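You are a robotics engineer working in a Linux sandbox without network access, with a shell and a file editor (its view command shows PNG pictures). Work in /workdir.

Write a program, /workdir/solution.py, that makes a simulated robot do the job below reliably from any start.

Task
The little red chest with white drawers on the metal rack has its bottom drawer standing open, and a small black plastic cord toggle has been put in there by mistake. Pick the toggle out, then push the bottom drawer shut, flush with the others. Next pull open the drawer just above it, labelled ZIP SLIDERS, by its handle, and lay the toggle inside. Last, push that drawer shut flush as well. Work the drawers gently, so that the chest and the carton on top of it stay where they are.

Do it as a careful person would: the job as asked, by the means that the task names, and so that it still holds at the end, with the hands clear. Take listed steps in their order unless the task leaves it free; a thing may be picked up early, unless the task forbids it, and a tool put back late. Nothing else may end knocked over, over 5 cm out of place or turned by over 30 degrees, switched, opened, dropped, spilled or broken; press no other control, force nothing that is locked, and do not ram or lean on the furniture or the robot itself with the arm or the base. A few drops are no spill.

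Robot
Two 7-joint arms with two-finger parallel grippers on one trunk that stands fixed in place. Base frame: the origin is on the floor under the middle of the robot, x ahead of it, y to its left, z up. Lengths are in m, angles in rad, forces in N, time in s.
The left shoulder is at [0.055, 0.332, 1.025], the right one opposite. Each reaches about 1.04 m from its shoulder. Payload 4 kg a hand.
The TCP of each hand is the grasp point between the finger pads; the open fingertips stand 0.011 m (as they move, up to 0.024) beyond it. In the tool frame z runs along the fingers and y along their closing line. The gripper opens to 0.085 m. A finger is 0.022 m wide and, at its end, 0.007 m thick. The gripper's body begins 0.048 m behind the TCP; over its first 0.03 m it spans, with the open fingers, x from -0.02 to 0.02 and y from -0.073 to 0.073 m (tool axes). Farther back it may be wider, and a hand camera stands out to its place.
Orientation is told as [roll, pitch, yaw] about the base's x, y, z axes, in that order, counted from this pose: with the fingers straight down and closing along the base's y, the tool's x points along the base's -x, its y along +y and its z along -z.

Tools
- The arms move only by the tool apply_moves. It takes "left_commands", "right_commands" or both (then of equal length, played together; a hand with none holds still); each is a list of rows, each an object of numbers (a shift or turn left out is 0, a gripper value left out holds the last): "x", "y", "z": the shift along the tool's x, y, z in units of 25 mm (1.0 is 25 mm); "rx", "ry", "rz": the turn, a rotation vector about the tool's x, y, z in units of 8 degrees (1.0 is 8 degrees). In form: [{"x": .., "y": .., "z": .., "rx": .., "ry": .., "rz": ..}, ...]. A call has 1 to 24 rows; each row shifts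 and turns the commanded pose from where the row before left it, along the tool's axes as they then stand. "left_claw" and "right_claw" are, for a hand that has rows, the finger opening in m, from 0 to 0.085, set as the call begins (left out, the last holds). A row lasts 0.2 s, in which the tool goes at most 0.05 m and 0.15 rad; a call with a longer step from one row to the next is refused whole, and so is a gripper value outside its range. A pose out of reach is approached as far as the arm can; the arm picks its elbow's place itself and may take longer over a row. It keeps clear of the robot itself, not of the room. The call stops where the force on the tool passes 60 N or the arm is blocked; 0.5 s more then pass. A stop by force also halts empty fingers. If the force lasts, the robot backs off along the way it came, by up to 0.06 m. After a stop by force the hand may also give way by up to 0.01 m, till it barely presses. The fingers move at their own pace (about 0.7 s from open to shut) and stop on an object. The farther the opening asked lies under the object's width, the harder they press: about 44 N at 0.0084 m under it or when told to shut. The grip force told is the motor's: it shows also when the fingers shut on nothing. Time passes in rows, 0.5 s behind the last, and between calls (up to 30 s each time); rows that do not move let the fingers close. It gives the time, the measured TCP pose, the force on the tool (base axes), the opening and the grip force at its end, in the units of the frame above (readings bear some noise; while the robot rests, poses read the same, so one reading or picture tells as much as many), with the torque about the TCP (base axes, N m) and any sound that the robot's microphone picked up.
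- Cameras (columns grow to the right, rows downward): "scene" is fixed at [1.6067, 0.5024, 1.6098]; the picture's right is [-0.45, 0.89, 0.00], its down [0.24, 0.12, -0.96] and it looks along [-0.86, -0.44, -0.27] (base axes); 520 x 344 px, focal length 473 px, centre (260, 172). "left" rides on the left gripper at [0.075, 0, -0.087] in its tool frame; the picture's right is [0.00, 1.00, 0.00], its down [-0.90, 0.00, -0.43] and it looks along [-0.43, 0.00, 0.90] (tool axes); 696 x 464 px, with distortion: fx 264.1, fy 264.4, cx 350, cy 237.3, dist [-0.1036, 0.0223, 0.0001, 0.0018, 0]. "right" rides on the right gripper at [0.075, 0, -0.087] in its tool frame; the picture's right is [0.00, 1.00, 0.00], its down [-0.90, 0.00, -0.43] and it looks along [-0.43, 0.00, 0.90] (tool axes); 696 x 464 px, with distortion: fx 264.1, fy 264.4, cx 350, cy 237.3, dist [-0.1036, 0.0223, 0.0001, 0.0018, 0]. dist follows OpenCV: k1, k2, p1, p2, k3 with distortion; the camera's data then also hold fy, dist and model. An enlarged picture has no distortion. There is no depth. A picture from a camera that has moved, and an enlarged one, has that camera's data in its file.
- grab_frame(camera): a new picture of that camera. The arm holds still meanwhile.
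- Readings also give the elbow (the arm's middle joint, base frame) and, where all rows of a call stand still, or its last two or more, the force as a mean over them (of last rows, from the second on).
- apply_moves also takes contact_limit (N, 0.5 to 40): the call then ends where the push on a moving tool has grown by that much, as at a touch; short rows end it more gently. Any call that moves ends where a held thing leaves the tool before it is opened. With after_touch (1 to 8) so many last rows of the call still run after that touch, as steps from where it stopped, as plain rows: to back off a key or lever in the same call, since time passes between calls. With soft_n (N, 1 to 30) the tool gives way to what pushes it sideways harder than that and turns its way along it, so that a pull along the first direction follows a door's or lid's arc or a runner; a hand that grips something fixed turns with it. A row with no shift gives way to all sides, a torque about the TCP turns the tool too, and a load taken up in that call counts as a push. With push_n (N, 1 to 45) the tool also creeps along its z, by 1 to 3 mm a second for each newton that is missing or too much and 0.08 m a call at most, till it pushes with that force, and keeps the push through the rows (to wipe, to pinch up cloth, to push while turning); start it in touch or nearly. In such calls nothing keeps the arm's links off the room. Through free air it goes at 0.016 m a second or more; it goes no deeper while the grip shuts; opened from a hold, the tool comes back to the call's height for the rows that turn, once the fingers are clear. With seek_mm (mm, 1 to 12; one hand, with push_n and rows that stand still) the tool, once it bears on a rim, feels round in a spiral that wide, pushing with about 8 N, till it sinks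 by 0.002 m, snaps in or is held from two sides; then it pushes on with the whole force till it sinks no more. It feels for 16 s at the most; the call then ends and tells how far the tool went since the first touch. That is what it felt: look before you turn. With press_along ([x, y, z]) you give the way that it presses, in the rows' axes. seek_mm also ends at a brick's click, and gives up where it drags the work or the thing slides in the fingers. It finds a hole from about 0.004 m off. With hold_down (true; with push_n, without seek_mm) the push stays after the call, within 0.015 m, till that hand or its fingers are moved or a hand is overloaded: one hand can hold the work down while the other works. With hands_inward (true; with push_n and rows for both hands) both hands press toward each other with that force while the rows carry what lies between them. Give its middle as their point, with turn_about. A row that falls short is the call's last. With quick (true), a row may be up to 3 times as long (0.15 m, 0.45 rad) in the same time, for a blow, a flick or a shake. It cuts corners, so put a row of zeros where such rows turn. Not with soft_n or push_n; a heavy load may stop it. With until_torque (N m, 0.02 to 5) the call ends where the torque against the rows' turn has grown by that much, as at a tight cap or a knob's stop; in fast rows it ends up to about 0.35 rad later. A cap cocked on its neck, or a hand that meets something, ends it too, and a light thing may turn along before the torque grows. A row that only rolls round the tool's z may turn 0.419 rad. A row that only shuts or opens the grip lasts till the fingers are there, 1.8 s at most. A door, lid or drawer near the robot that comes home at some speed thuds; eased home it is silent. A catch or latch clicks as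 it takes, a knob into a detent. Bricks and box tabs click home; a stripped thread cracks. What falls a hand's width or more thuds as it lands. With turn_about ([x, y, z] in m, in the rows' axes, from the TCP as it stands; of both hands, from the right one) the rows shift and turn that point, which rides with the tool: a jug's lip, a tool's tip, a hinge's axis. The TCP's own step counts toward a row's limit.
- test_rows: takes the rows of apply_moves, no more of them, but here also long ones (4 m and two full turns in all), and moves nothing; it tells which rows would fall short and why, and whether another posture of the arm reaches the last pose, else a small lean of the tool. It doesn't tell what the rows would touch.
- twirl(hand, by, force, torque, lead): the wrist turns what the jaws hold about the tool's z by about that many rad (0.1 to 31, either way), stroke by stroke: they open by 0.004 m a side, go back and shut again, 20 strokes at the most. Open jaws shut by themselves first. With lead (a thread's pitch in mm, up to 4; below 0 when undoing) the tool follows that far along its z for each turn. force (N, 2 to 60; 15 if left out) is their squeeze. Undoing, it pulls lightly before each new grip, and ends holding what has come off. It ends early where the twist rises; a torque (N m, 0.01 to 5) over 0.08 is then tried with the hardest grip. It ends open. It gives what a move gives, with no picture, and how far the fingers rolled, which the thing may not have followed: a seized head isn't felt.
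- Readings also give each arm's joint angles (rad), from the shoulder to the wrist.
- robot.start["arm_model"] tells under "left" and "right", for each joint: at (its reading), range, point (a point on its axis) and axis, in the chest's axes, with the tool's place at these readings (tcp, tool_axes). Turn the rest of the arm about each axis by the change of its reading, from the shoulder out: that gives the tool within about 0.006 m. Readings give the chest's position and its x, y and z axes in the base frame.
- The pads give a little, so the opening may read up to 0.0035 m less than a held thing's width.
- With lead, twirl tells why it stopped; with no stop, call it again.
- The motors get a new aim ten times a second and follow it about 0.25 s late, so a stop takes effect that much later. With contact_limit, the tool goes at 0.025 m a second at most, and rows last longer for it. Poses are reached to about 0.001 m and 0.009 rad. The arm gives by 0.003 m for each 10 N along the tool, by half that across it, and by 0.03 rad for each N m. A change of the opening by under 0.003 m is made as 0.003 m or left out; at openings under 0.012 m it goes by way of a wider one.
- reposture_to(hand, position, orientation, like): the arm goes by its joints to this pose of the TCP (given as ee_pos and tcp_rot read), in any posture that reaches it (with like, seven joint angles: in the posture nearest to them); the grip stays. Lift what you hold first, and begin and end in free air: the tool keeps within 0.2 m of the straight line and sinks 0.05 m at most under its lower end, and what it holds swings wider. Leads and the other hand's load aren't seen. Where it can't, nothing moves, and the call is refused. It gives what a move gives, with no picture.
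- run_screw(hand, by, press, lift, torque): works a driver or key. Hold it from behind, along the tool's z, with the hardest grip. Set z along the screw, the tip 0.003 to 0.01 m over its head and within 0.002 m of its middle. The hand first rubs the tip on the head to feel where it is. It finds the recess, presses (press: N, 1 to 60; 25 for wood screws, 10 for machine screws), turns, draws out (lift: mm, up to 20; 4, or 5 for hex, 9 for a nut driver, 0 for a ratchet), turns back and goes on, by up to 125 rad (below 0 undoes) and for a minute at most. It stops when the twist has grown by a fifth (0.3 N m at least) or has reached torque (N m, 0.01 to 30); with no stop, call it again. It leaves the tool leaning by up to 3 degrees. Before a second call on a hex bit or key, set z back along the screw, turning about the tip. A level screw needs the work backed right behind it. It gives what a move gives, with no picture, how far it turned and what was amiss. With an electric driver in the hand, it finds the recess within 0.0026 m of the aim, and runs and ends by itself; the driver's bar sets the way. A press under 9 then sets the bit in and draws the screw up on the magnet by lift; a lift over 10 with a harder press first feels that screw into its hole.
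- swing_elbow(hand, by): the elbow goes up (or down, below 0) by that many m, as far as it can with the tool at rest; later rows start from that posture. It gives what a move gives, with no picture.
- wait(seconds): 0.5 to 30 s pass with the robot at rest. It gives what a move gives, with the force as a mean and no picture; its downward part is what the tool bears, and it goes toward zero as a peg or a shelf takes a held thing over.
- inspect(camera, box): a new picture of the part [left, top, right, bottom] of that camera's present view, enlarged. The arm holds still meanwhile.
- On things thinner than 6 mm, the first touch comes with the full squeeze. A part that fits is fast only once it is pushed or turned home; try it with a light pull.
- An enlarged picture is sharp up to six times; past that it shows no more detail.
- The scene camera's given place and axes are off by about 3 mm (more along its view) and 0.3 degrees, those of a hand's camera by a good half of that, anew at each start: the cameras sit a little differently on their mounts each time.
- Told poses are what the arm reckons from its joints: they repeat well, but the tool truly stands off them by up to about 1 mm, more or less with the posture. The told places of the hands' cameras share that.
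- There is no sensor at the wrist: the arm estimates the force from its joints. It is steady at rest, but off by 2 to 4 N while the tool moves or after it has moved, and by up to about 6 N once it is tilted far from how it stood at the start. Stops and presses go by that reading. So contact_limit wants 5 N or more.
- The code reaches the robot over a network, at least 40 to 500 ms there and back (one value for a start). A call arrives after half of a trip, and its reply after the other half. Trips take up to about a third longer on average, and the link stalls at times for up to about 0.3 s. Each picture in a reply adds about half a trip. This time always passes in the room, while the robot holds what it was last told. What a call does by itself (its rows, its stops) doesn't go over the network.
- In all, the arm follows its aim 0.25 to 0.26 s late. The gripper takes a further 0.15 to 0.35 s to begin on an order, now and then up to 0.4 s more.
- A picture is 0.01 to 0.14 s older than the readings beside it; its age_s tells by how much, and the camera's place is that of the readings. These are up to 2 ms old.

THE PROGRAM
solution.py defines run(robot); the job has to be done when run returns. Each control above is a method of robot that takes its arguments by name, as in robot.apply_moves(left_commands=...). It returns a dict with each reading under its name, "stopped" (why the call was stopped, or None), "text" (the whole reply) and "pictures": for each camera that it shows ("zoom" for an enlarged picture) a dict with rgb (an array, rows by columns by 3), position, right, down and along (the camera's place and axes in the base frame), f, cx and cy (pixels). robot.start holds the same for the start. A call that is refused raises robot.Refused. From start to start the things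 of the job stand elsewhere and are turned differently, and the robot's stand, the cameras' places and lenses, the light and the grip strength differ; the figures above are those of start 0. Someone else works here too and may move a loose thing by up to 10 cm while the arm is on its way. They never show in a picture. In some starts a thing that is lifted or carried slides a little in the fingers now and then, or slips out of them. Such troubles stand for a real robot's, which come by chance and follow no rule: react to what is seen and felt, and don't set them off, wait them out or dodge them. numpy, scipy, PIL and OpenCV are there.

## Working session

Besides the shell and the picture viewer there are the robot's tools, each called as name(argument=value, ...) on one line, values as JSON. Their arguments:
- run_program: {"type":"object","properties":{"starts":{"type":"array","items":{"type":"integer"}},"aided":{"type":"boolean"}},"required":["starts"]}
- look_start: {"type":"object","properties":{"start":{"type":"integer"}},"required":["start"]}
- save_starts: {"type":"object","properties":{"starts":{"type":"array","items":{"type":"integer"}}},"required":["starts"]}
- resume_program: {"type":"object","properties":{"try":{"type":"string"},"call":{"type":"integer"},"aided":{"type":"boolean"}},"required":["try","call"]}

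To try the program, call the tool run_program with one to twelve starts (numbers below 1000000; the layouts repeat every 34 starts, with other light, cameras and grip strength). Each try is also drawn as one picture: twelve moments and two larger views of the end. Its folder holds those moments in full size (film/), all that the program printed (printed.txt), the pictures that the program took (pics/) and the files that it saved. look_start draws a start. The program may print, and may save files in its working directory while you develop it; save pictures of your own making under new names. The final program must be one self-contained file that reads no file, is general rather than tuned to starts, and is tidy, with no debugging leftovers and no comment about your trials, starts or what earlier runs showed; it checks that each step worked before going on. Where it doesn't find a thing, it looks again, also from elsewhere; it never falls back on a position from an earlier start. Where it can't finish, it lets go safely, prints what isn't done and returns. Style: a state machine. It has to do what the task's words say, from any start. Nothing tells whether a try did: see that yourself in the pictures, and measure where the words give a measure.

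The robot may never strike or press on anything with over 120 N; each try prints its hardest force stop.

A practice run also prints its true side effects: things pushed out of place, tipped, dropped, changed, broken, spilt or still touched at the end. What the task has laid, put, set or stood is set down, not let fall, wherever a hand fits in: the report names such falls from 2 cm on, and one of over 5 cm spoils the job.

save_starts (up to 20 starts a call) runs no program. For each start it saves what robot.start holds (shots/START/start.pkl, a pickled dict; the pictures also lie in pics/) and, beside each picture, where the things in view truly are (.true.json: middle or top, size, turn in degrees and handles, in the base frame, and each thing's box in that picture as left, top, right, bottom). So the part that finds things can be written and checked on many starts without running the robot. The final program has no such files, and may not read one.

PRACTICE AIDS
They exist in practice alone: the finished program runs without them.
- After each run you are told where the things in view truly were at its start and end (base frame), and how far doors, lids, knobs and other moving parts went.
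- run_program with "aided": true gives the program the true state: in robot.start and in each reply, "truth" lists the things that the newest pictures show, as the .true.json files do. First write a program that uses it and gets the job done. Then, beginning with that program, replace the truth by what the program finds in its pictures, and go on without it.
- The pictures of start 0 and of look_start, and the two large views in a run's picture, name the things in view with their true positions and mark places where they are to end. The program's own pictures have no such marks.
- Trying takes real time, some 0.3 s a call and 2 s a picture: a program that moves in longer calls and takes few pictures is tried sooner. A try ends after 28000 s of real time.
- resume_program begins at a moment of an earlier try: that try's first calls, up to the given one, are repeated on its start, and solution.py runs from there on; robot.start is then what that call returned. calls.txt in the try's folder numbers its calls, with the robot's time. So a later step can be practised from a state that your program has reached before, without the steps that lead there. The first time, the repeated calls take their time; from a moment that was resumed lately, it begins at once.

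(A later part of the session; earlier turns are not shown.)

View /tmp/m_scene0.png

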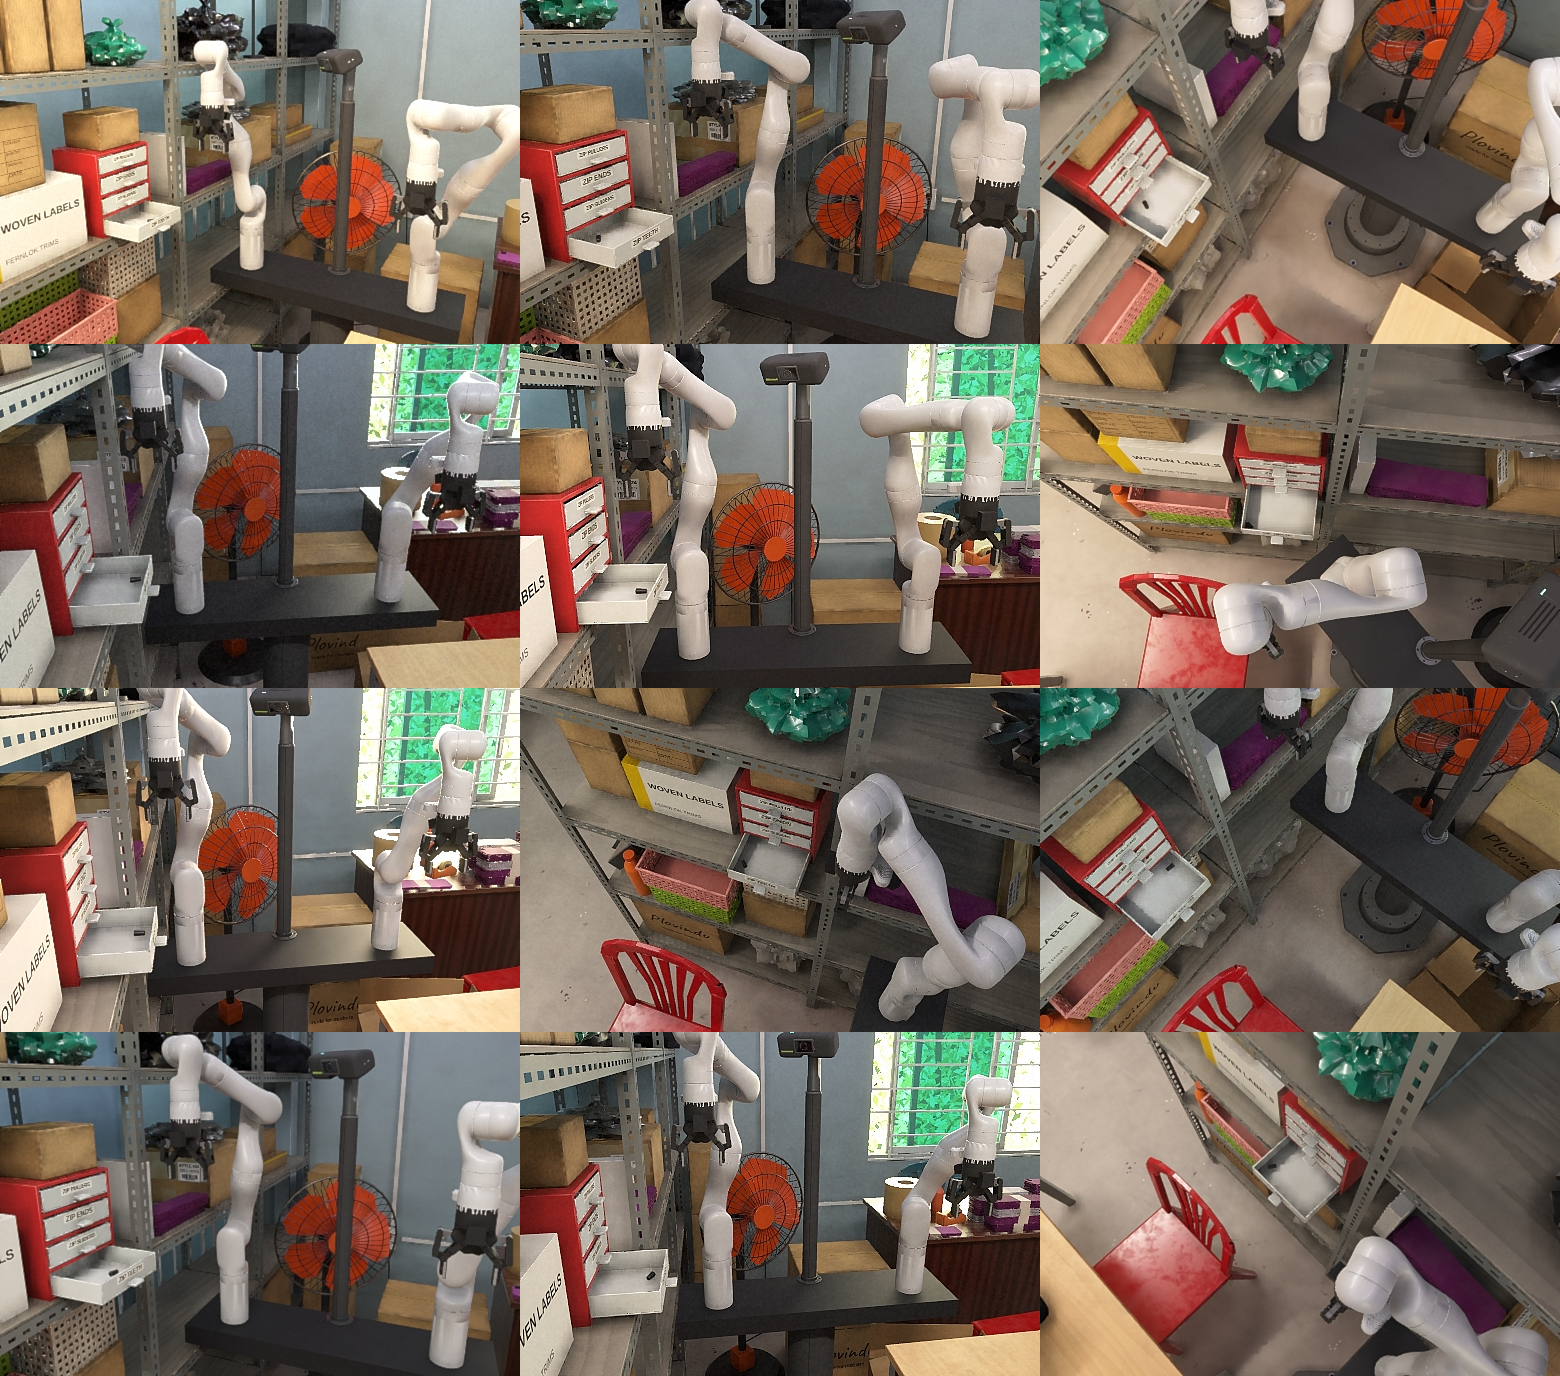

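View /tmp/m_right0.png

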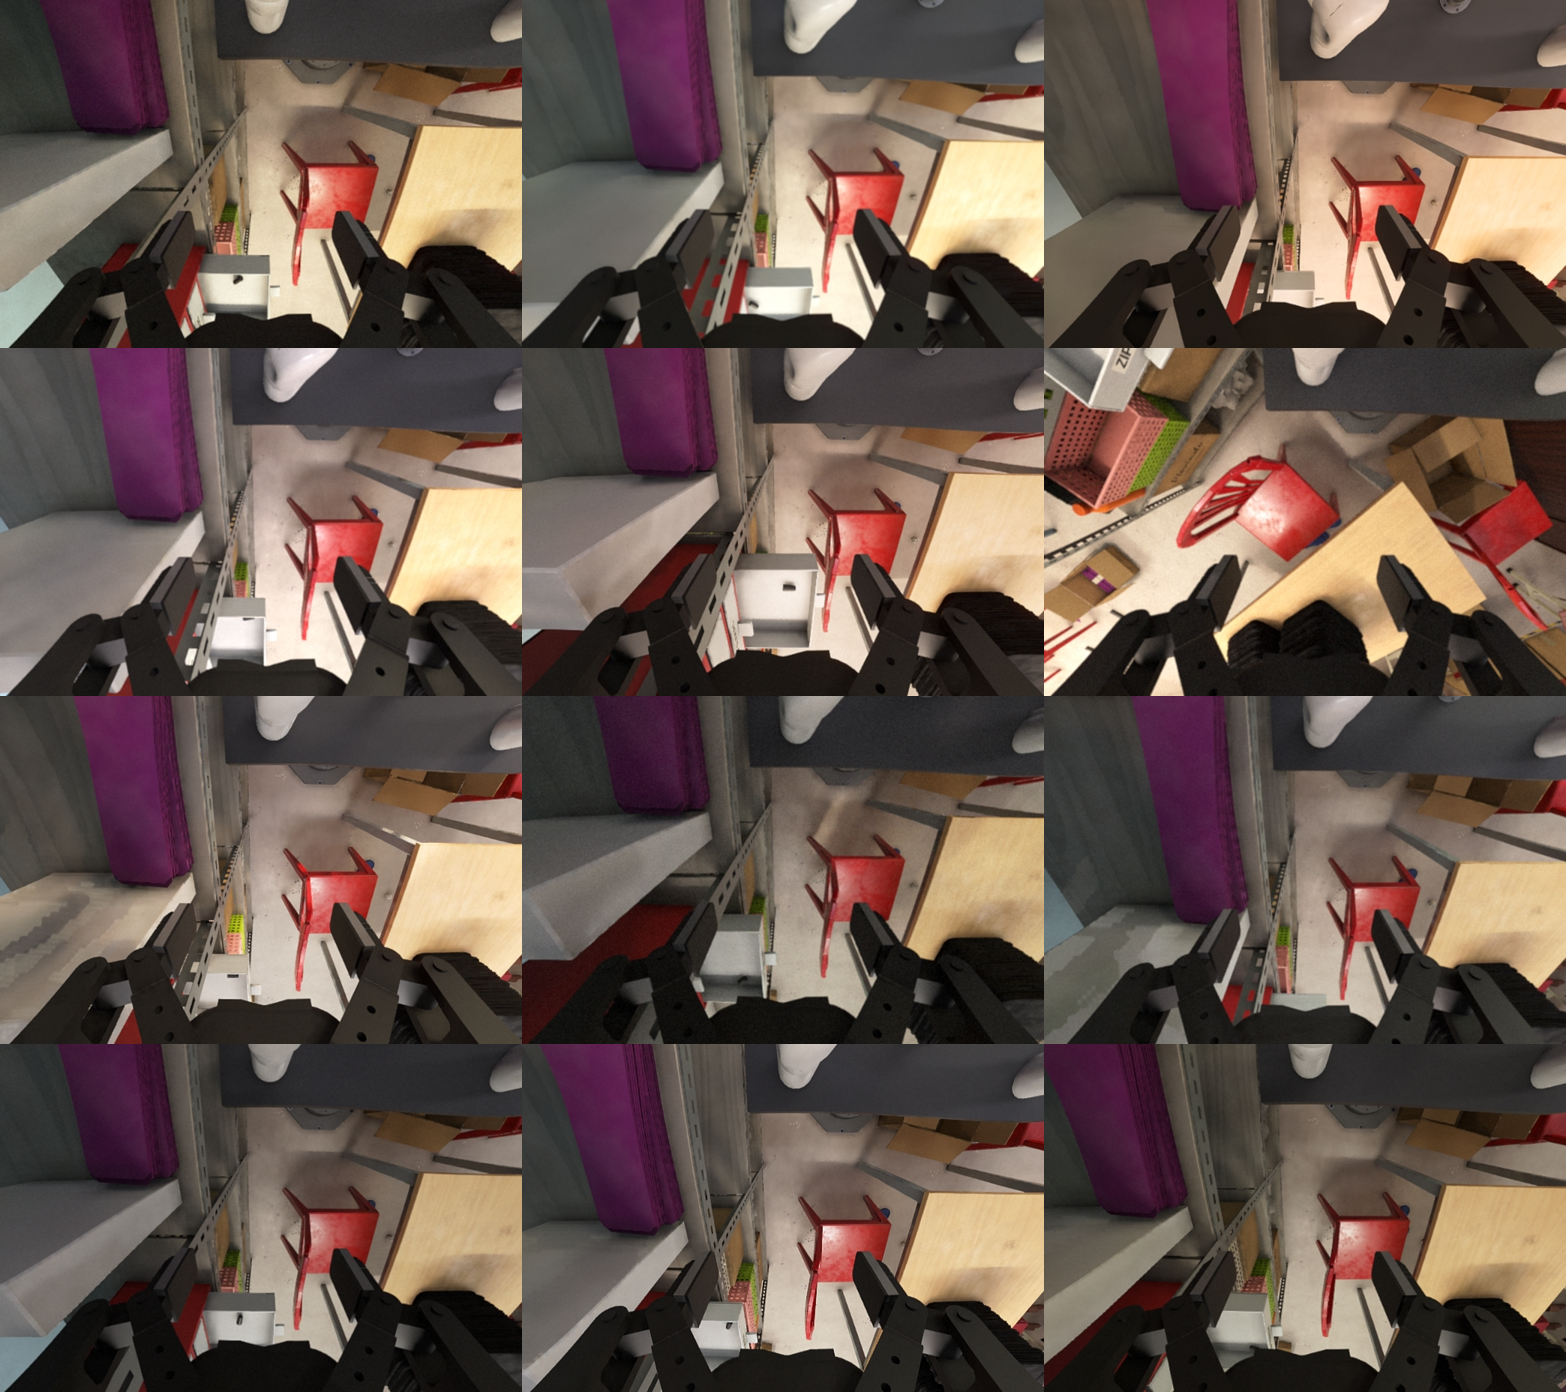

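View /tmp/m_scene1.png

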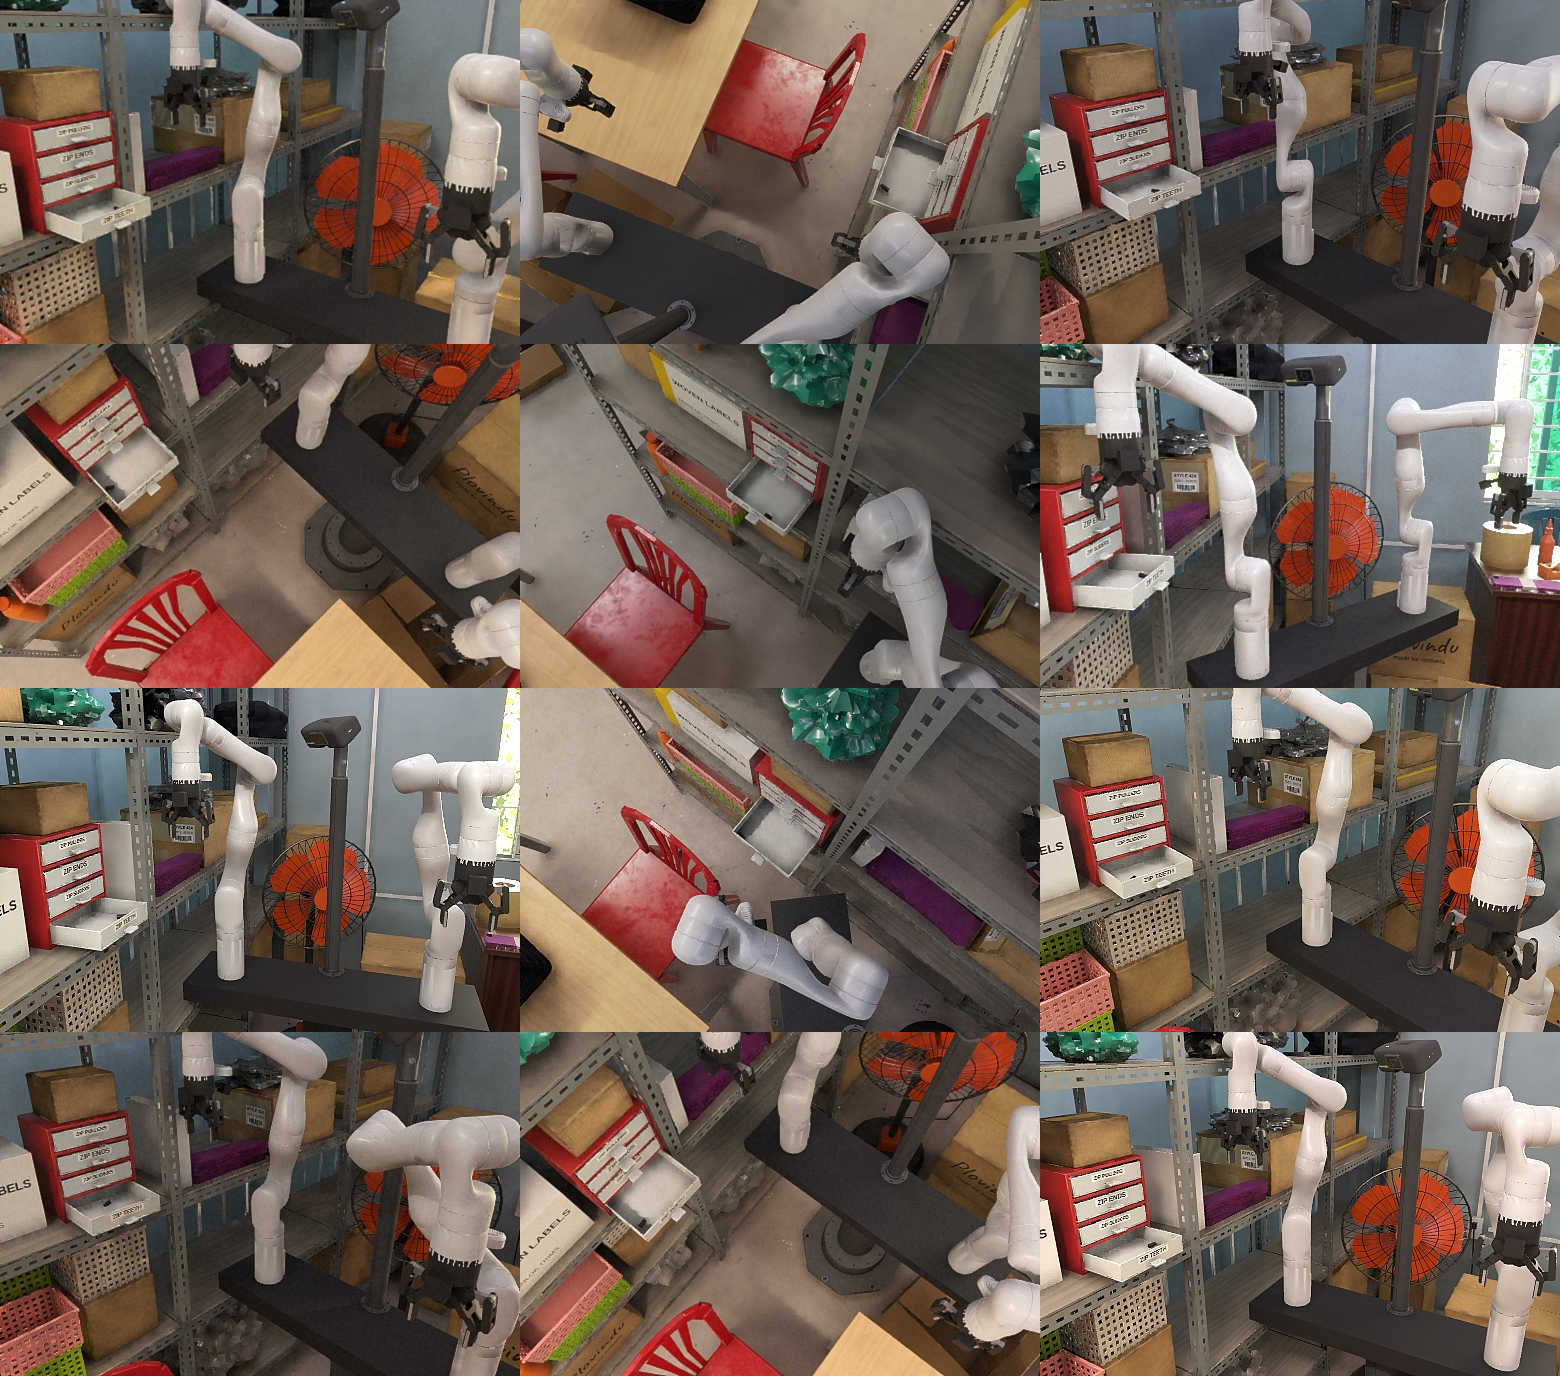

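View /tmp/m_scene2.png

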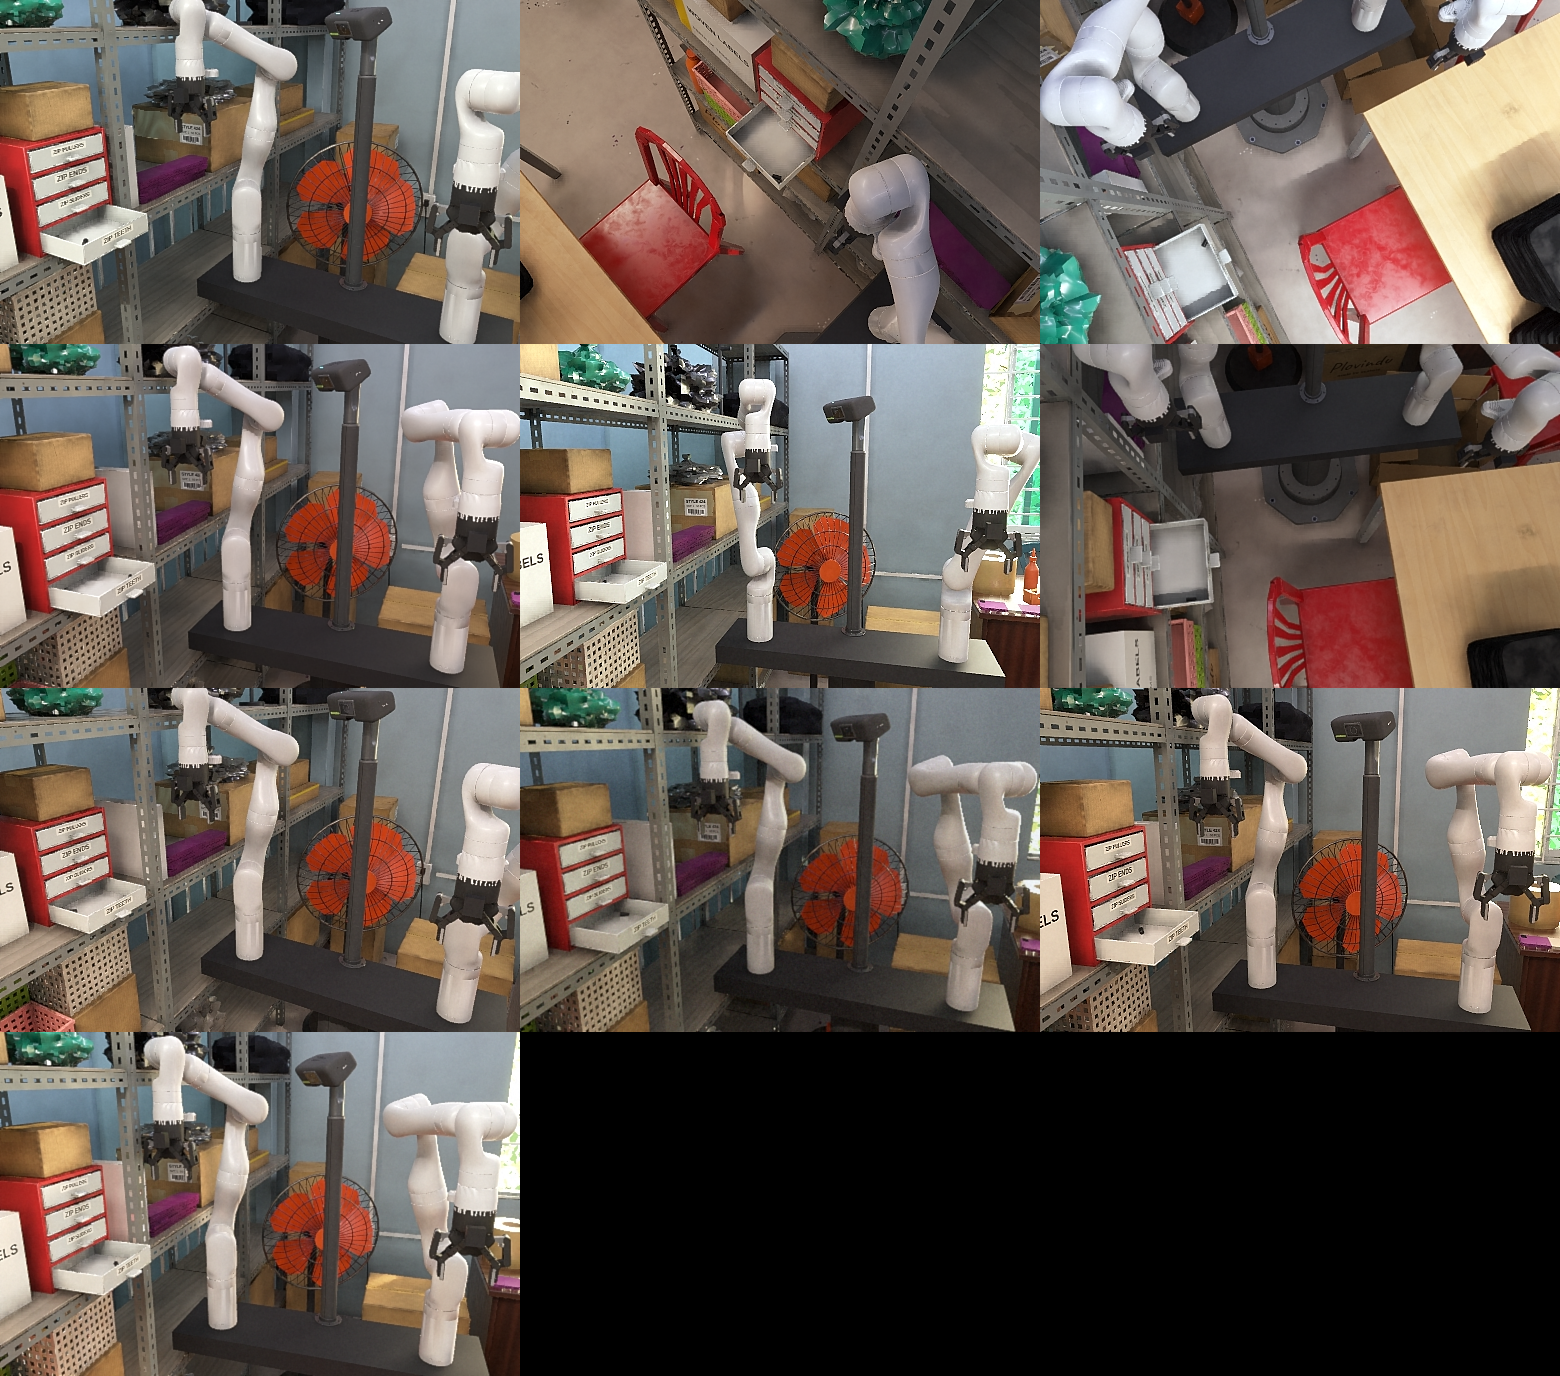

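```bash
mkdir -p /workdir/dev; cd /workdir; cat > dev/base.py <<'EOF'
import numpy as np, cv2, pickle
from scipy.spatial.transform import Rotation as Rot
R0=np.diag([-1.,1.,-1.])
def rpy2R(r): return Rot.from_euler('xyz',r).as_matrix()@R0
def R2rpy(R): return Rot.from_matrix(R@R0.T).as_euler('xyz')
def unit(v):
    v=np.asarray(v,float); return v/np.linalg.norm(v)
def project(p,P):
    P=np.atleast_2d(P)-p['position']
    z=P@p['along']; x=P@p['right']/z; y=P@p['down']/z
    if 'dist' in p:
        k1,k2,p1,p2,k3=p['dist']; r2=x*x+y*y; g=1+k1*r2+k2*r2*r2+k3*r2**3
        x,y=x*g+2*p1*x*y+p2*(r2+2*x*x), y*g+p1*(r2+2*y*y)+2*p2*x*y
    return np.c_[p['f']*x+p['cx'],p.get('fy',p['f'])*y+p['cy']]
def rows_to(p0,Ra,p1,Rb,step=0.04,turn=0.13):
    rv=Rot.from_matrix(Ra.T@Rb).as_rotvec()
    n=max(1,int(np.ceil(max(np.linalg.norm(p1-p0)/step,np.linalg.norm(rv)/turn))))
    rows=[];R=Ra.copy();dR=Rot.from_rotvec(rv/n).as_matrix()
    for i in range(n):
        d=R.T@(p1-p0)/n/0.025; r=rv/n/np.radians(8)
        rows.append(dict(zip(['x','y','z','rx','ry','rz'],map(float,[*d,*r]))));R=R@dR
    return rows
class Arm:
    def __init__(s,robot): s.r=robot; s.last=robot.start
    def pose(s): return np.array(s.last['right_ee_pos']),rpy2R(s.last['right_tcp_rot'])
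    def go(s,p,R,step=0.04,**kw):
        rows=rows_to(*s.pose(),np.array(p),R,step)
        for i in range(0,len(rows),24):
            s.last=s.r.apply_moves(right_commands=rows[i:i+24],**kw)
        q,Q=s.pose()
        print('go',np.round(p,4),'err',np.round(q-p,4),np.round(Rot.from_matrix(Q@R.T).as_rotvec(),3),s.last['stopped'],s.last['right_joint angles'],s.last['right_elbow'],s.last['right_ft_force'],s.last['t'])
        return s.last
def tool(z,x):
    z=unit(z); x=np.array(x,float); x=unit(x-z*(x@z)); return np.c_[x,np.cross(z,x),z]
EOF
cat dev/base.py > solution.py; cat >> solution.py <<'EOF'
def run(robot):
    T={t['name']:t for t in robot.start['truth']} if isinstance(robot.start['truth'],list) else robot.start['truth']
    print(T)
    c=np.array([0.613,-0.53,0]); S=[]
    def keep(r,name):
        S.append((name,r)); print(name,list(r['pictures'].keys()))
    keep(robot.inspect(camera='scene',box=[45,100,195,250]),'scene_chest')
    keep(robot.inspect(camera='scene',box=[160,60,270,170]),'scene_hand')
    a=Arm(robot)
    p,R=a.pose()
    r=a.go(p+[0.02,0.15,0],R); print(r['text']); keep(r,'m0')
    for name,pos,tilt in [('a',[0,0.34,1.25],70),('b',[0,0.26,1.22],50),('c',[0,0.30,1.17],90)]:
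        t=np.radians(tilt)
        r=a.go(c+pos,tool([0,-np.sin(t),-np.cos(t)],[0,-np.cos(t),np.sin(t)]))
        keep(robot.grab_frame(camera='right'),name)
        keep(robot.inspect(camera='right',box=[230,120,470,340]),name+'z')
        px=project(robot.start['pictures']['scene'],a.pose()[0]+[0,0.08,0.03])[0]
        keep(robot.inspect(camera='scene',box=[int(px[0]-70),int(px[1]-55),int(px[0]+70),int(px[1]+55)]),name+'s')
    pickle.dump(S,open('ex0.pkl','wb'))
EOF
```

```text
(no output)
```

run_program(starts=[0], aided=true)

```text
start 0: the program ran to its end; ended at 14 s after 15 calls; force stops 0; side effects: none; picture: runs/003_start0/film.png
truly, at the start (base frame, m): cord toggle middle [0.582, -0.387, 1.099], turned -134.0 degrees; zip teeth drawer middle [0.613, -0.404, 1.102], slid to 0.12 (shut 0.0, open 0.128); zip sliders drawer middle [0.613, -0.524, 1.16], slid to 0.0 (shut 0.0, open 0.128); pattern block middle [0.31, -0.595, 1.19], turned -180.0 degrees; cut bundle middle [0.13, -0.505, 1.125], turned -95.0 degrees; cut bundle middle [0.13, -0.505, 1.095], turned -90.0 degrees; zip pullers drawer middle [0.613, -0.524, 1.276], slid to 0.0 (shut 0.0, open 0.128); zip ends drawer middle [0.613, -0.524, 1.218], slid to 0.0 (shut 0.0, open 0.128); sealed carton middle [0.603, -0.53, 1.37], turned -180.0 degrees; little chest middle [0.613, -0.53, 1.2], turned -180.0 degrees; bag of cords middle [0.511, -0.558, 1.61], turned -180.0 degrees
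truly, at the end (base frame, m): zip teeth drawer middle [0.613, -0.404, 1.102], slid to 0.12 (shut 0.0, open 0.128); zip sliders drawer middle [0.613, -0.524, 1.16], slid to 0.0 (shut 0.0, open 0.128); cut bundle middle [0.13, -0.505, 1.125], turned -95.0 degrees; pattern block middle [0.31, -0.595, 1.19], turned -180.0 degrees; cut bundle middle [0.13, -0.505, 1.095], turned -90.0 degrees; zip pullers drawer middle [0.613, -0.524, 1.276], slid to 0.0 (shut 0.0, open 0.128); zip ends drawer middle [0.613, -0.524, 1.218], slid to 0.0 (shut 0.0, open 0.128); sealed carton middle [0.603, -0.53, 1.37], turned -180.0 degrees; little chest middle [0.613, -0.53, 1.2], turned -180.0 degrees
truly, parts that move: zip teeth drawer slides from 0 (shut) to 128 (open) mm: 120 at the start, 120 to 120 on the way, 120 at the end; zip sliders drawer slides from 0 (shut) to 128 (open) mm: 0 at the start, 0 to 0 on the way, 0 at the end; zip pullers drawer slides from 0 (shut) to 128 (open) mm: 0 at the start, 0 to 0 on the way, 0 at the end; zip ends drawer slides from 0 (shut) to 128 (open) mm: 0 at the start, 0 to 0 on the way, 0 at the end
', 'centre': [0.613, -0.524, 1.276], 'handles': [[0.613, -0.431, 1.275]], 'moves': 'slides', 'axis': [0.0, 1.0, 0.0], 'now': 0.0, 'shut_open': [0.0, 0.128]}, 'zip ends drawer': {'name': 'zip ends drawer', 'centre': [0.613, -0.524, 1.218], 'handles': [[0.613, -0.431, 1.217]], 'moves': 'slides', 'axis': [0.0, 1.0, 0.0], 'now': 0.0, 'shut_open': [0.0, 0.128]}, 'sealed carton': {'name': 'sealed carton', 'centre': [0.603, -0.53, 1.37], 'size': [0.16, 0.14, 0.1], 'yaw': -180.0, 'tilt': 0, 'foot_top_z': [1.32, 1.42]}, 'little chest': {'name': 'little chest', 'centre': [0.613, -0.53, 1.2], 'size': [0.208, 0.17, 0.24], 'yaw': -180.0, 'tilt': 0, 'foot_top_z':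 [1.08, 1.32]}, 'bag of cords': {'name': 'bag of cords', 'centre': [0.511, -0.558, 1.61], 'size': [0.187, 0.193, 0.139], 'yaw': -180.0, 'tilt': 0, 'foot_top_z': [1.54, 1.679]}}
scene_chest ['zoom']
scene_hand ['zoom']
go [ 0.3339 -0.186   1.2707] err [ 0.0002  0.0001 -0.0006] [-0.004  0.    -0.002] None [1.398, 0.066, 1.038, 1.091, -0.059, 2.019, 2.752] [0.074, -0.2979, 1.4441] [-0.7, 0.4, -0.9] 3.1
t: 3.1
left_ee_pos: [0.373, 0.3355, 1.1295]
left_tcp_rot: [0.002, 0.0, -0.002]
left_ft_force: [0.2, -0.5, 0.9]
left_wrist_torque: [0.05, 0.08, 0.01]
left_grip_width: 0.0851
left_grasp_force: 0.1
left_joint angles: [-1.166, 0.538, -1.859, 1.569, 0.52, 1.719, 2.489]
left_elbow: [0.13, 0.5279, 1.3889]
right_ee_pos: [0.3341, -0.1859, 1.2701]
right_tcp_rot: [-0.004, 0.0, -0.002]
right_ft_force: [-0.7, 0.4, -0.9]
right_wrist_torque: [-0.04, -0.2, 0.07]
right_grip_width: 0.0851
right_grasp_force: 0.1
right_joint angles: [1.398, 0.066, 1.038, 1.091, -0.059, 2.019, 2.752]
right_elbow: [0.074, -0.2979, 1.4441]
right joints allow a turn about the tool's z of: [5.934, -0.175]
chest position: [-0.0001, 0.0001, 1.0247]
chest axes: [[1.0, 0.0, 0.0], [0.0, 1.0, 0.0001], [0.0, -0.0001, 1.0]]
m0 []
go [ 0.613 -0.19   1.25 ] err [-0.2723  0.0041  0.0193] [ 0.924 -0.93  -1.32 ] None [1.164, 0.105, 0.826, 1.051, -0.066, 2.047, 2.803] [0.0861, -0.289, 1.4431] [-0.3, 0.7, 0.4] 4.5
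a ['right']
az ['zoom']
as ['zoom']
go [ 0.613 -0.27   1.22 ] err [-0.2709  0.0833  0.0493] [ 0.655 -0.667 -1.42 ] None [1.159, 0.106, 0.827, 1.047, -0.068, 2.047, 2.817] [0.0869, -0.288, 1.443] [0.3, 1.7, 0.7] 8.0
b ['right']
bz ['zoom']
bs ['zoom']
go [ 0.613 -0.23   1.17 ] err [-0.271   0.0434  0.0993] [ 1.194 -1.177 -1.17 ] None [1.159, 0.106, 0.827, 1.047, -0.068, 2.047, 2.817] [0.0869, -0.288, 1.443] [0.3, 1.7, 0.7] 11.5
c ['right']
cz ['zoom']
cs ['zoom']
```

```bash
cd /workdir; ls -R runs/003_start0 | head -60; cat runs/003_start0/calls.txt | cut -c1-220
```

```text
runs/003_start0:
calls.txt
ex0.pkl
film
film.png
pics
printed.txt
solution.py

runs/003_start0/film:
00_0s.png
01_0s.png
02_5s.png
03_5s.png
04_5s.png
05_5s.png
06_12s.png
07_12s.png
08_12s.png
09_12s.png
10_14s.png
11_14s.png

runs/003_start0/pics:
000_left.json
000_left.png
000_right.json
000_right.png
000_scene.json
000_scene.png
001_zoom.json
001_zoom.png
002_zoom.json
002_zoom.png
005_right.json
005_right.png
007_zoom.json
007_zoom.png
008_zoom.json
008_zoom.png
010_right.json
010_right.png
011_zoom.json
011_zoom.png
012_zoom.json
012_zoom.png
015_right.json
015_right.png
016_zoom.json
016_zoom.png
017_zoom.json
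017_zoom.png
1 0.3 s inspect
2 1.0 s inspect
3 3.1 s apply_moves
4 4.5 s apply_moves
5 5.1 s grab_frame
6 5.8 s inspect
7 6.5 s inspect
8 8.0 s apply_moves
9 8.4 s grab_frame
10 9.2 s inspect
11 9.9 s inspect
12 11.5 s apply_moves
13 12.1 s grab_frame
14 12.8 s inspect
15 13.6 s inspect
```

View /workdir/runs/003_start0/pics/001_zoom.png

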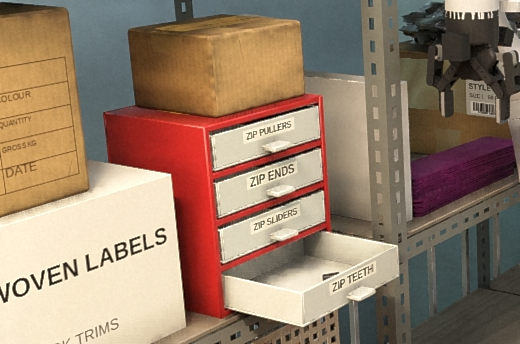

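View /workdir/runs/003_start0/pics/002_zoom.png

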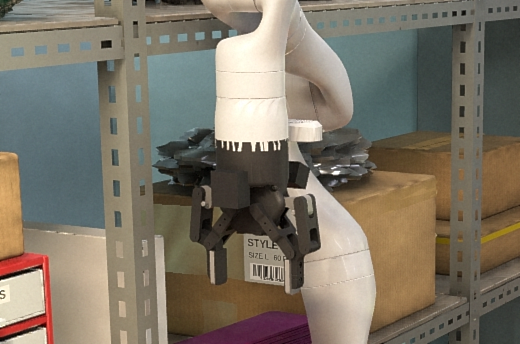

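```bash
cd /workdir; cat > dev/truth.py <<'EOF'
import pickle,numpy as np,json
def load(i):
    s=pickle.load(open(f'/workdir/shots/{i}/start.pkl','rb'))
    T={}
    for c in ['scene','right','left']:
        for t in json.load(open(f'/workdir/shots/{i}/pics/000_{c}.true.json'))['things']:
            n=t['name']
            if n=='cut bundle': n+=str(t['centre'][2])
            T.setdefault(n,t)
    d=T['zip teeth drawer']; ax=np.array(d['axis'],float); ax/=np.linalg.norm(ax)
    c=np.array(d['centre'])-ax*(d['now']+0.006); c[2]=0
    U=np.array([ax[1],-ax[0],0])
    return s,T,c,np.c_[U,ax,[0,0,1]]
EOF
python3 -c "
import sys; sys.path.insert(0,'dev')
from truth import *
np.set_printoptions(precision=3,suppress=True,linewidth=200)
for i in range(34):
    s,T,c,A=load(i)
    f=lambda n:(A.T@(np.array(T[n]['centre'])-c))[:2] if n in T else None
    print(i,'c',c[:2],'ang %.1f'%np.degrees(np.arctan2(-A[0,1],A[1,1])),'blk',f('pattern block'),'bag',f('bag of cords'),'cart',f('sealed carton'),'tog',f('cord toggle'),T.get('cord toggle',{}).get('yaw'),'sh',(A.T@(np.array([0.06,-0.33,0])-c))[:2], np.array(s['right_joint angles']).round(1))
"

```

```text
0 c [ 0.613 -0.53 ] ang -0.0 blk [-0.303 -0.065] bag [-0.102 -0.028] cart [-0.01  0.  ] tog [-0.031  0.143] -134.0 sh [-0.553  0.2  ] [ 1.4 -0.3  1.   1.2  0.2  2.1  2.8]
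1 c [ 0.598 -0.53 ] ang -0.0 blk [-0.288 -0.065] bag [-0.088 -0.028] cart [-0.01  0.  ] tog [0.019 0.087] -45.0 sh [-0.538  0.2  ] [-1.1 -0.2 -0.6  1.3 -0.1  2.1 -2.7]
2 c [ 0.6   -0.577] ang -0.0 blk [-0.24  -0.018] bag None cart [-0.01  0.  ] tog [0.035 0.101] -28.0 sh [-0.54   0.247] [-1.  -0.2 -0.4  1.3 -0.1  2.  -2.6]
3 c [ 0.55 -0.58] ang -0.0 blk [-0.24  -0.015] bag [-0.039  0.022] cart [-0.01  0.  ] tog [-0.051  0.174] 10.0 sh [-0.49  0.25] [-1.1 -0.2 -0.6  1.3 -0.1  2.1 -2.6]
4 c [ 0.461 -0.53 ] ang -0.0 blk [-0.201 -0.065] bag [ 0.    -0.028] cart [-0.01  0.  ] tog [-0.028  0.164] -5.0 sh [-0.401  0.2  ] [-1.1 -0.2 -0.6  1.3 -0.1  2.1 -2.7]
5 c [-0.017 -0.662] ang -45.0 blk None bag None cart None tog [0.076 0.185] 9.0 sh [-0.18   0.289] [-1.5 -0.2 -1.   1.2 -0.2  2.1 -2.7]
6 c [ 0.6   -0.591] ang -0.0 blk [-0.24  -0.004] bag None cart [-0.01  0.  ] tog [-0.043  0.172] -3.0 sh [-0.54   0.261] [-1.3 -0.2 -0.8  1.2 -0.2  2.  -2.7]
7 c [ 0.5   -0.607] ang -0.0 blk [-0.24   0.012] bag [-0.04   0.049] cart [-0.01  0.  ] tog [0.068 0.155] -137.0 sh [-0.44   0.277] [-1.3 -0.2 -0.7  1.2 -0.2  2.1 -2.7]
8 c [ 0.709 -0.53 ] ang -0.0 blk [-0.299 -0.065] bag None cart None tog [-0.059  0.097] -95.0 sh [-0.649  0.2  ] [-1.2 -0.2 -0.7  1.2 -0.1  2.1 -2.7]
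9 c [ 0.593 -0.53 ] ang -0.0 blk [-0.283 -0.065] bag [-0.083 -0.028] cart [-0.01  0.  ] tog [-0.028  0.138] 78.0 sh [-0.533  0.2  ] [-1.5 -0.2 -1.   1.2 -0.2  2.  -2.7]
10 c [ 0.6   -0.645] ang -0.0 blk [-0.24  0.  ] bag None cart [-0.01  0.  ] tog [-0.038  0.173] -111.0 sh [-0.54   0.315] [-1.3 -0.2 -0.8  1.2 -0.2  2.1 -2.7]
11 c [ 0.6   -0.612] ang -0.0 blk [-0.24  -0.033] bag None cart [-0.01  0.  ] tog [0.07 0.16] 146.0 sh [-0.54   0.282] [ 1.4 -0.3  1.   1.2  0.2  2.1  2.8]
12 c [ 0.548 -0.53 ] ang -0.0 blk [-0.188 -0.065] bag None cart [-0.01  0.  ] tog None None sh [-0.488  0.2  ] [-1.1 -0.2 -0.5  1.3 -0.1  2.  -2.7]
13 c [ 0.5   -0.563] ang -0.0 blk [-0.24  -0.032] bag [-0.04   0.005] cart [-0.01  0.  ] tog [-0.048  0.181] -20.0 sh [-0.44   0.233] [-1.3 -0.2 -0.7  1.2 -0.2  2.  -2.7]
14 c [ 0.496 -0.531] ang -0.6 blk [-0.185 -0.066] bag None cart [-0.013  0.001] tog [-0.016  0.13 ] -164.0 sh [-0.438  0.197] [ 0.9 -0.2  0.4  1.3  0.1  2.   2.7]
15 c [ 0.6   -0.617] ang -0.0 blk [-0.24  -0.028] bag None cart [-0.01  0.  ] tog [0.076 0.138] 62.0 sh [-0.54   0.287] [-1.4 -0.2 -0.9  1.2 -0.2  2.  -2.7]
16 c [ 0.55  -0.605] ang -0.0 blk [-0.24  0.01] bag [-0.04   0.047] cart None tog [-0.029  0.187] 91.0 sh [-0.49   0.275] [-1.  -0.2 -0.4  1.3 -0.1  2.  -2.6]
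17 c [ 0.02  -0.758] ang -45.0 blk [-0.24  -0.023] bag [-0.04   0.014] cart [-0.01  0.  ] tog [-0.05   0.152] -67.0 sh [-0.274  0.331] [-1.   0.2  0.3  1.  -0.1  2.  -1.8]
18 c [ 0.55  -0.603] ang -0.0 blk [-0.24   0.008] bag [-0.04   0.045] cart [-0.01  0.  ] tog [-0.068  0.147] 34.0 sh [-0.49   0.273] [-1.3 -0.2 -0.8  1.2 -0.2  2.1 -2.7]
19 c [ 0.026 -0.704] ang -45.0 blk None bag None cart [-0.011 -0.001] tog None None sh [-0.24   0.289] [-1.1 -0.2 -0.6  1.3 -0.1  2.  -2.7]
20 c [ 0.55  -0.592] ang -0.0 blk [-0.24  -0.003] bag None cart [-0.01  0.  ] tog [0.036 0.136] 128.0 sh [-0.49   0.262] [-1.3 -0.2 -0.8  1.2 -0.2  2.  -2.7]
21 c [ 0.5   -0.593] ang -0.0 blk [-0.24  -0.002] bag None cart [-0.01  0.  ] tog [-0.007  0.092] -66.0 sh [-0.44   0.263] [-1.3 -0.2 -0.7  1.2 -0.2  2.  -2.7]
22 c [ 0.544 -0.53 ] ang -0.6 blk [-0.183 -0.067] bag None cart [-0.01 -0.  ] tog [0.07  0.166] 99.0 sh [-0.486  0.195] [-1.1 -0.2 -0.6  1.3 -0.1  2.1 -2.7]
23 c [ 0.6   -0.602] ang -0.0 blk [-0.24   0.007] bag None cart [-0.01  0.  ] tog [-0.068  0.125] 83.0 sh [-0.54   0.272] [-1.1 -0.2 -0.5  1.3 -0.1  2.1 -2.6]
24 c [ 0.61 -0.53] ang -0.0 blk [-0.2   -0.065] bag None cart [-0.01  0.  ] tog [0.033 0.139] -53.0 sh [-0.55  0.2 ] [-1.  -0.2 -0.5  1.3 -0.1  2.1 -2.6]
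25 c [ 0.588 -0.53 ] ang -0.0 blk [-0.278 -0.065] bag [-0.078 -0.028] cart [-0.01  0.  ] tog [-0.067  0.187] -62.0 sh [-0.528  0.2  ] [-1.5 -0.2 -1.   1.2 -0.2  2.  -2.7]
26 c [ 0.55  -0.584] ang -0.0 blk [-0.24  -0.011] bag [-0.039  0.026] cart None tog [-0.051  0.19 ] 37.0 sh [-0.49   0.254] [-1.2 -0.2 -0.6  1.3 -0.1  2.  -2.7]
27 c [ 0.612 -0.53 ] ang -0.0 blk [-0.302 -0.065] bag [-0.102 -0.028] cart [-0.01  0.  ] tog None None sh [-0.552  0.2  ] [-1.1 -0.2 -0.6  1.3 -0.1  2.1 -2.7]
28 c [ 0.6   -0.653] ang -0.0 blk [-0.24   0.008] bag None cart None tog None None sh [-0.54   0.323] [ 1.1 -0.2  0.5  1.3  0.1  2.1  2.6]
29 c [ 0.53 -0.53] ang -0.0 blk [-0.27  -0.065] bag None cart [-0.01  0.  ] tog [0.082 0.157] -3.0 sh [-0.47  0.2 ] [-1.4 -0.2 -0.8  1.2 -0.2  2.1 -2.7]
30 c [ 0.55  -0.608] ang -0.0 blk [-0.24   0.013] bag [-0.04  0.05] cart [-0.01  0.  ] tog None None sh [-0.49   0.278] [-1.2 -0.2 -0.6  1.3 -0.1  2.  -2.7]
31 c [ 0.6   -0.592] ang -0.0 blk [-0.24  -0.003] bag None cart [-0.01  0.  ] tog [-0.072  0.091] 16.0 sh [-0.54   0.262] [-1.2 -0.2 -0.7  1.2 -0.2  2.1 -2.7]
32 c [ 0.593 -0.53 ] ang -0.0 blk [-0.283 -0.065] bag [-0.083 -0.028] cart [-0.01  0.  ] tog [-0.038  0.096] -52.0 sh [-0.533  0.2  ] [-1.2 -0.2 -0.7  1.3 -0.1  2.1 -2.7]
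33 c [ 0.5   -0.572] ang -0.0 blk [-0.24  -0.023] bag [-0.04   0.014] cart [-0.01  0.  ] tog [-0.035  0.148] -46.0 sh [-0.44   0.242] [-1.1 -0.2 -0.6  1.3 -0.1  2.1 -2.7]
```

```bash
cd /workdir; cat > dev/ortho.py <<'EOF'
import sys; sys.path.insert(0,'/workdir/dev')
from base import *
def ortho(p,O,ex,ey,xr,yr,res):
    xs=np.arange(xr[0],xr[1],res); ys=np.arange(yr[1],yr[0],-res)
    X,Y=np.meshgrid(xs,ys)
    P=O+X.reshape(-1,1)*ex+Y.reshape(-1,1)*ey
    px=project(p,P).astype(np.float32)
    px[(P-p['position'])@p['along']<0.01]=-10
    return cv2.remap(p['rgb'],px[:,0].reshape(X.shape)-0.5,px[:,1].reshape(X.shape)-0.5,cv2.INTER_CUBIC)
def grid(im,xr,yr,res,step,col=(255,255,0)):
    im=im.copy()
    for x in np.arange(np.ceil(xr[0]/step)*step,xr[1],step):
        c=int(round((x-xr[0])/res)); im[::6,min(c,im.shape[1]-1)]=col; cv2.putText(im,'%.3g'%round(x,4),(c+1,10),0,0.33,col,1)
    for y in np.arange(np.ceil(yr[0]/step)*step,yr[1],step):
        r=int(round((yr[1]-y)/res)); im[min(r,im.shape[0]-1),::6]=col; cv2.putText(im,'%.4g'%round(y,4),(0,r-1),0,0.33,col,1)
    return im
def save(name,im): cv2.imwrite(name,im[...,::-1])
EOF
python3 -c "
import sys; sys.path.insert(0,'dev')
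from ortho import *; from truth import *
ims=[]
for i in [0,12,20,30,18,28]:
    s,T,c,A=load(i)
    O=np.array(T['pattern block']['centre']);O[2]=0
    xr=(-0.7,0.1);yr=(0.95,1.6)
    im=ortho(s['pictures']['scene'],O+A[:,1]*0.185,-A[:,0],A[:,2],xr,yr,0.0016)
    ims.append(grid(im,xr,yr,0.0016,0.1))
save('/tmp/a.png',np.vstack([np.hstack(ims[:3]),np.hstack(ims[3:])]))
"

```

```text
(no output)
```

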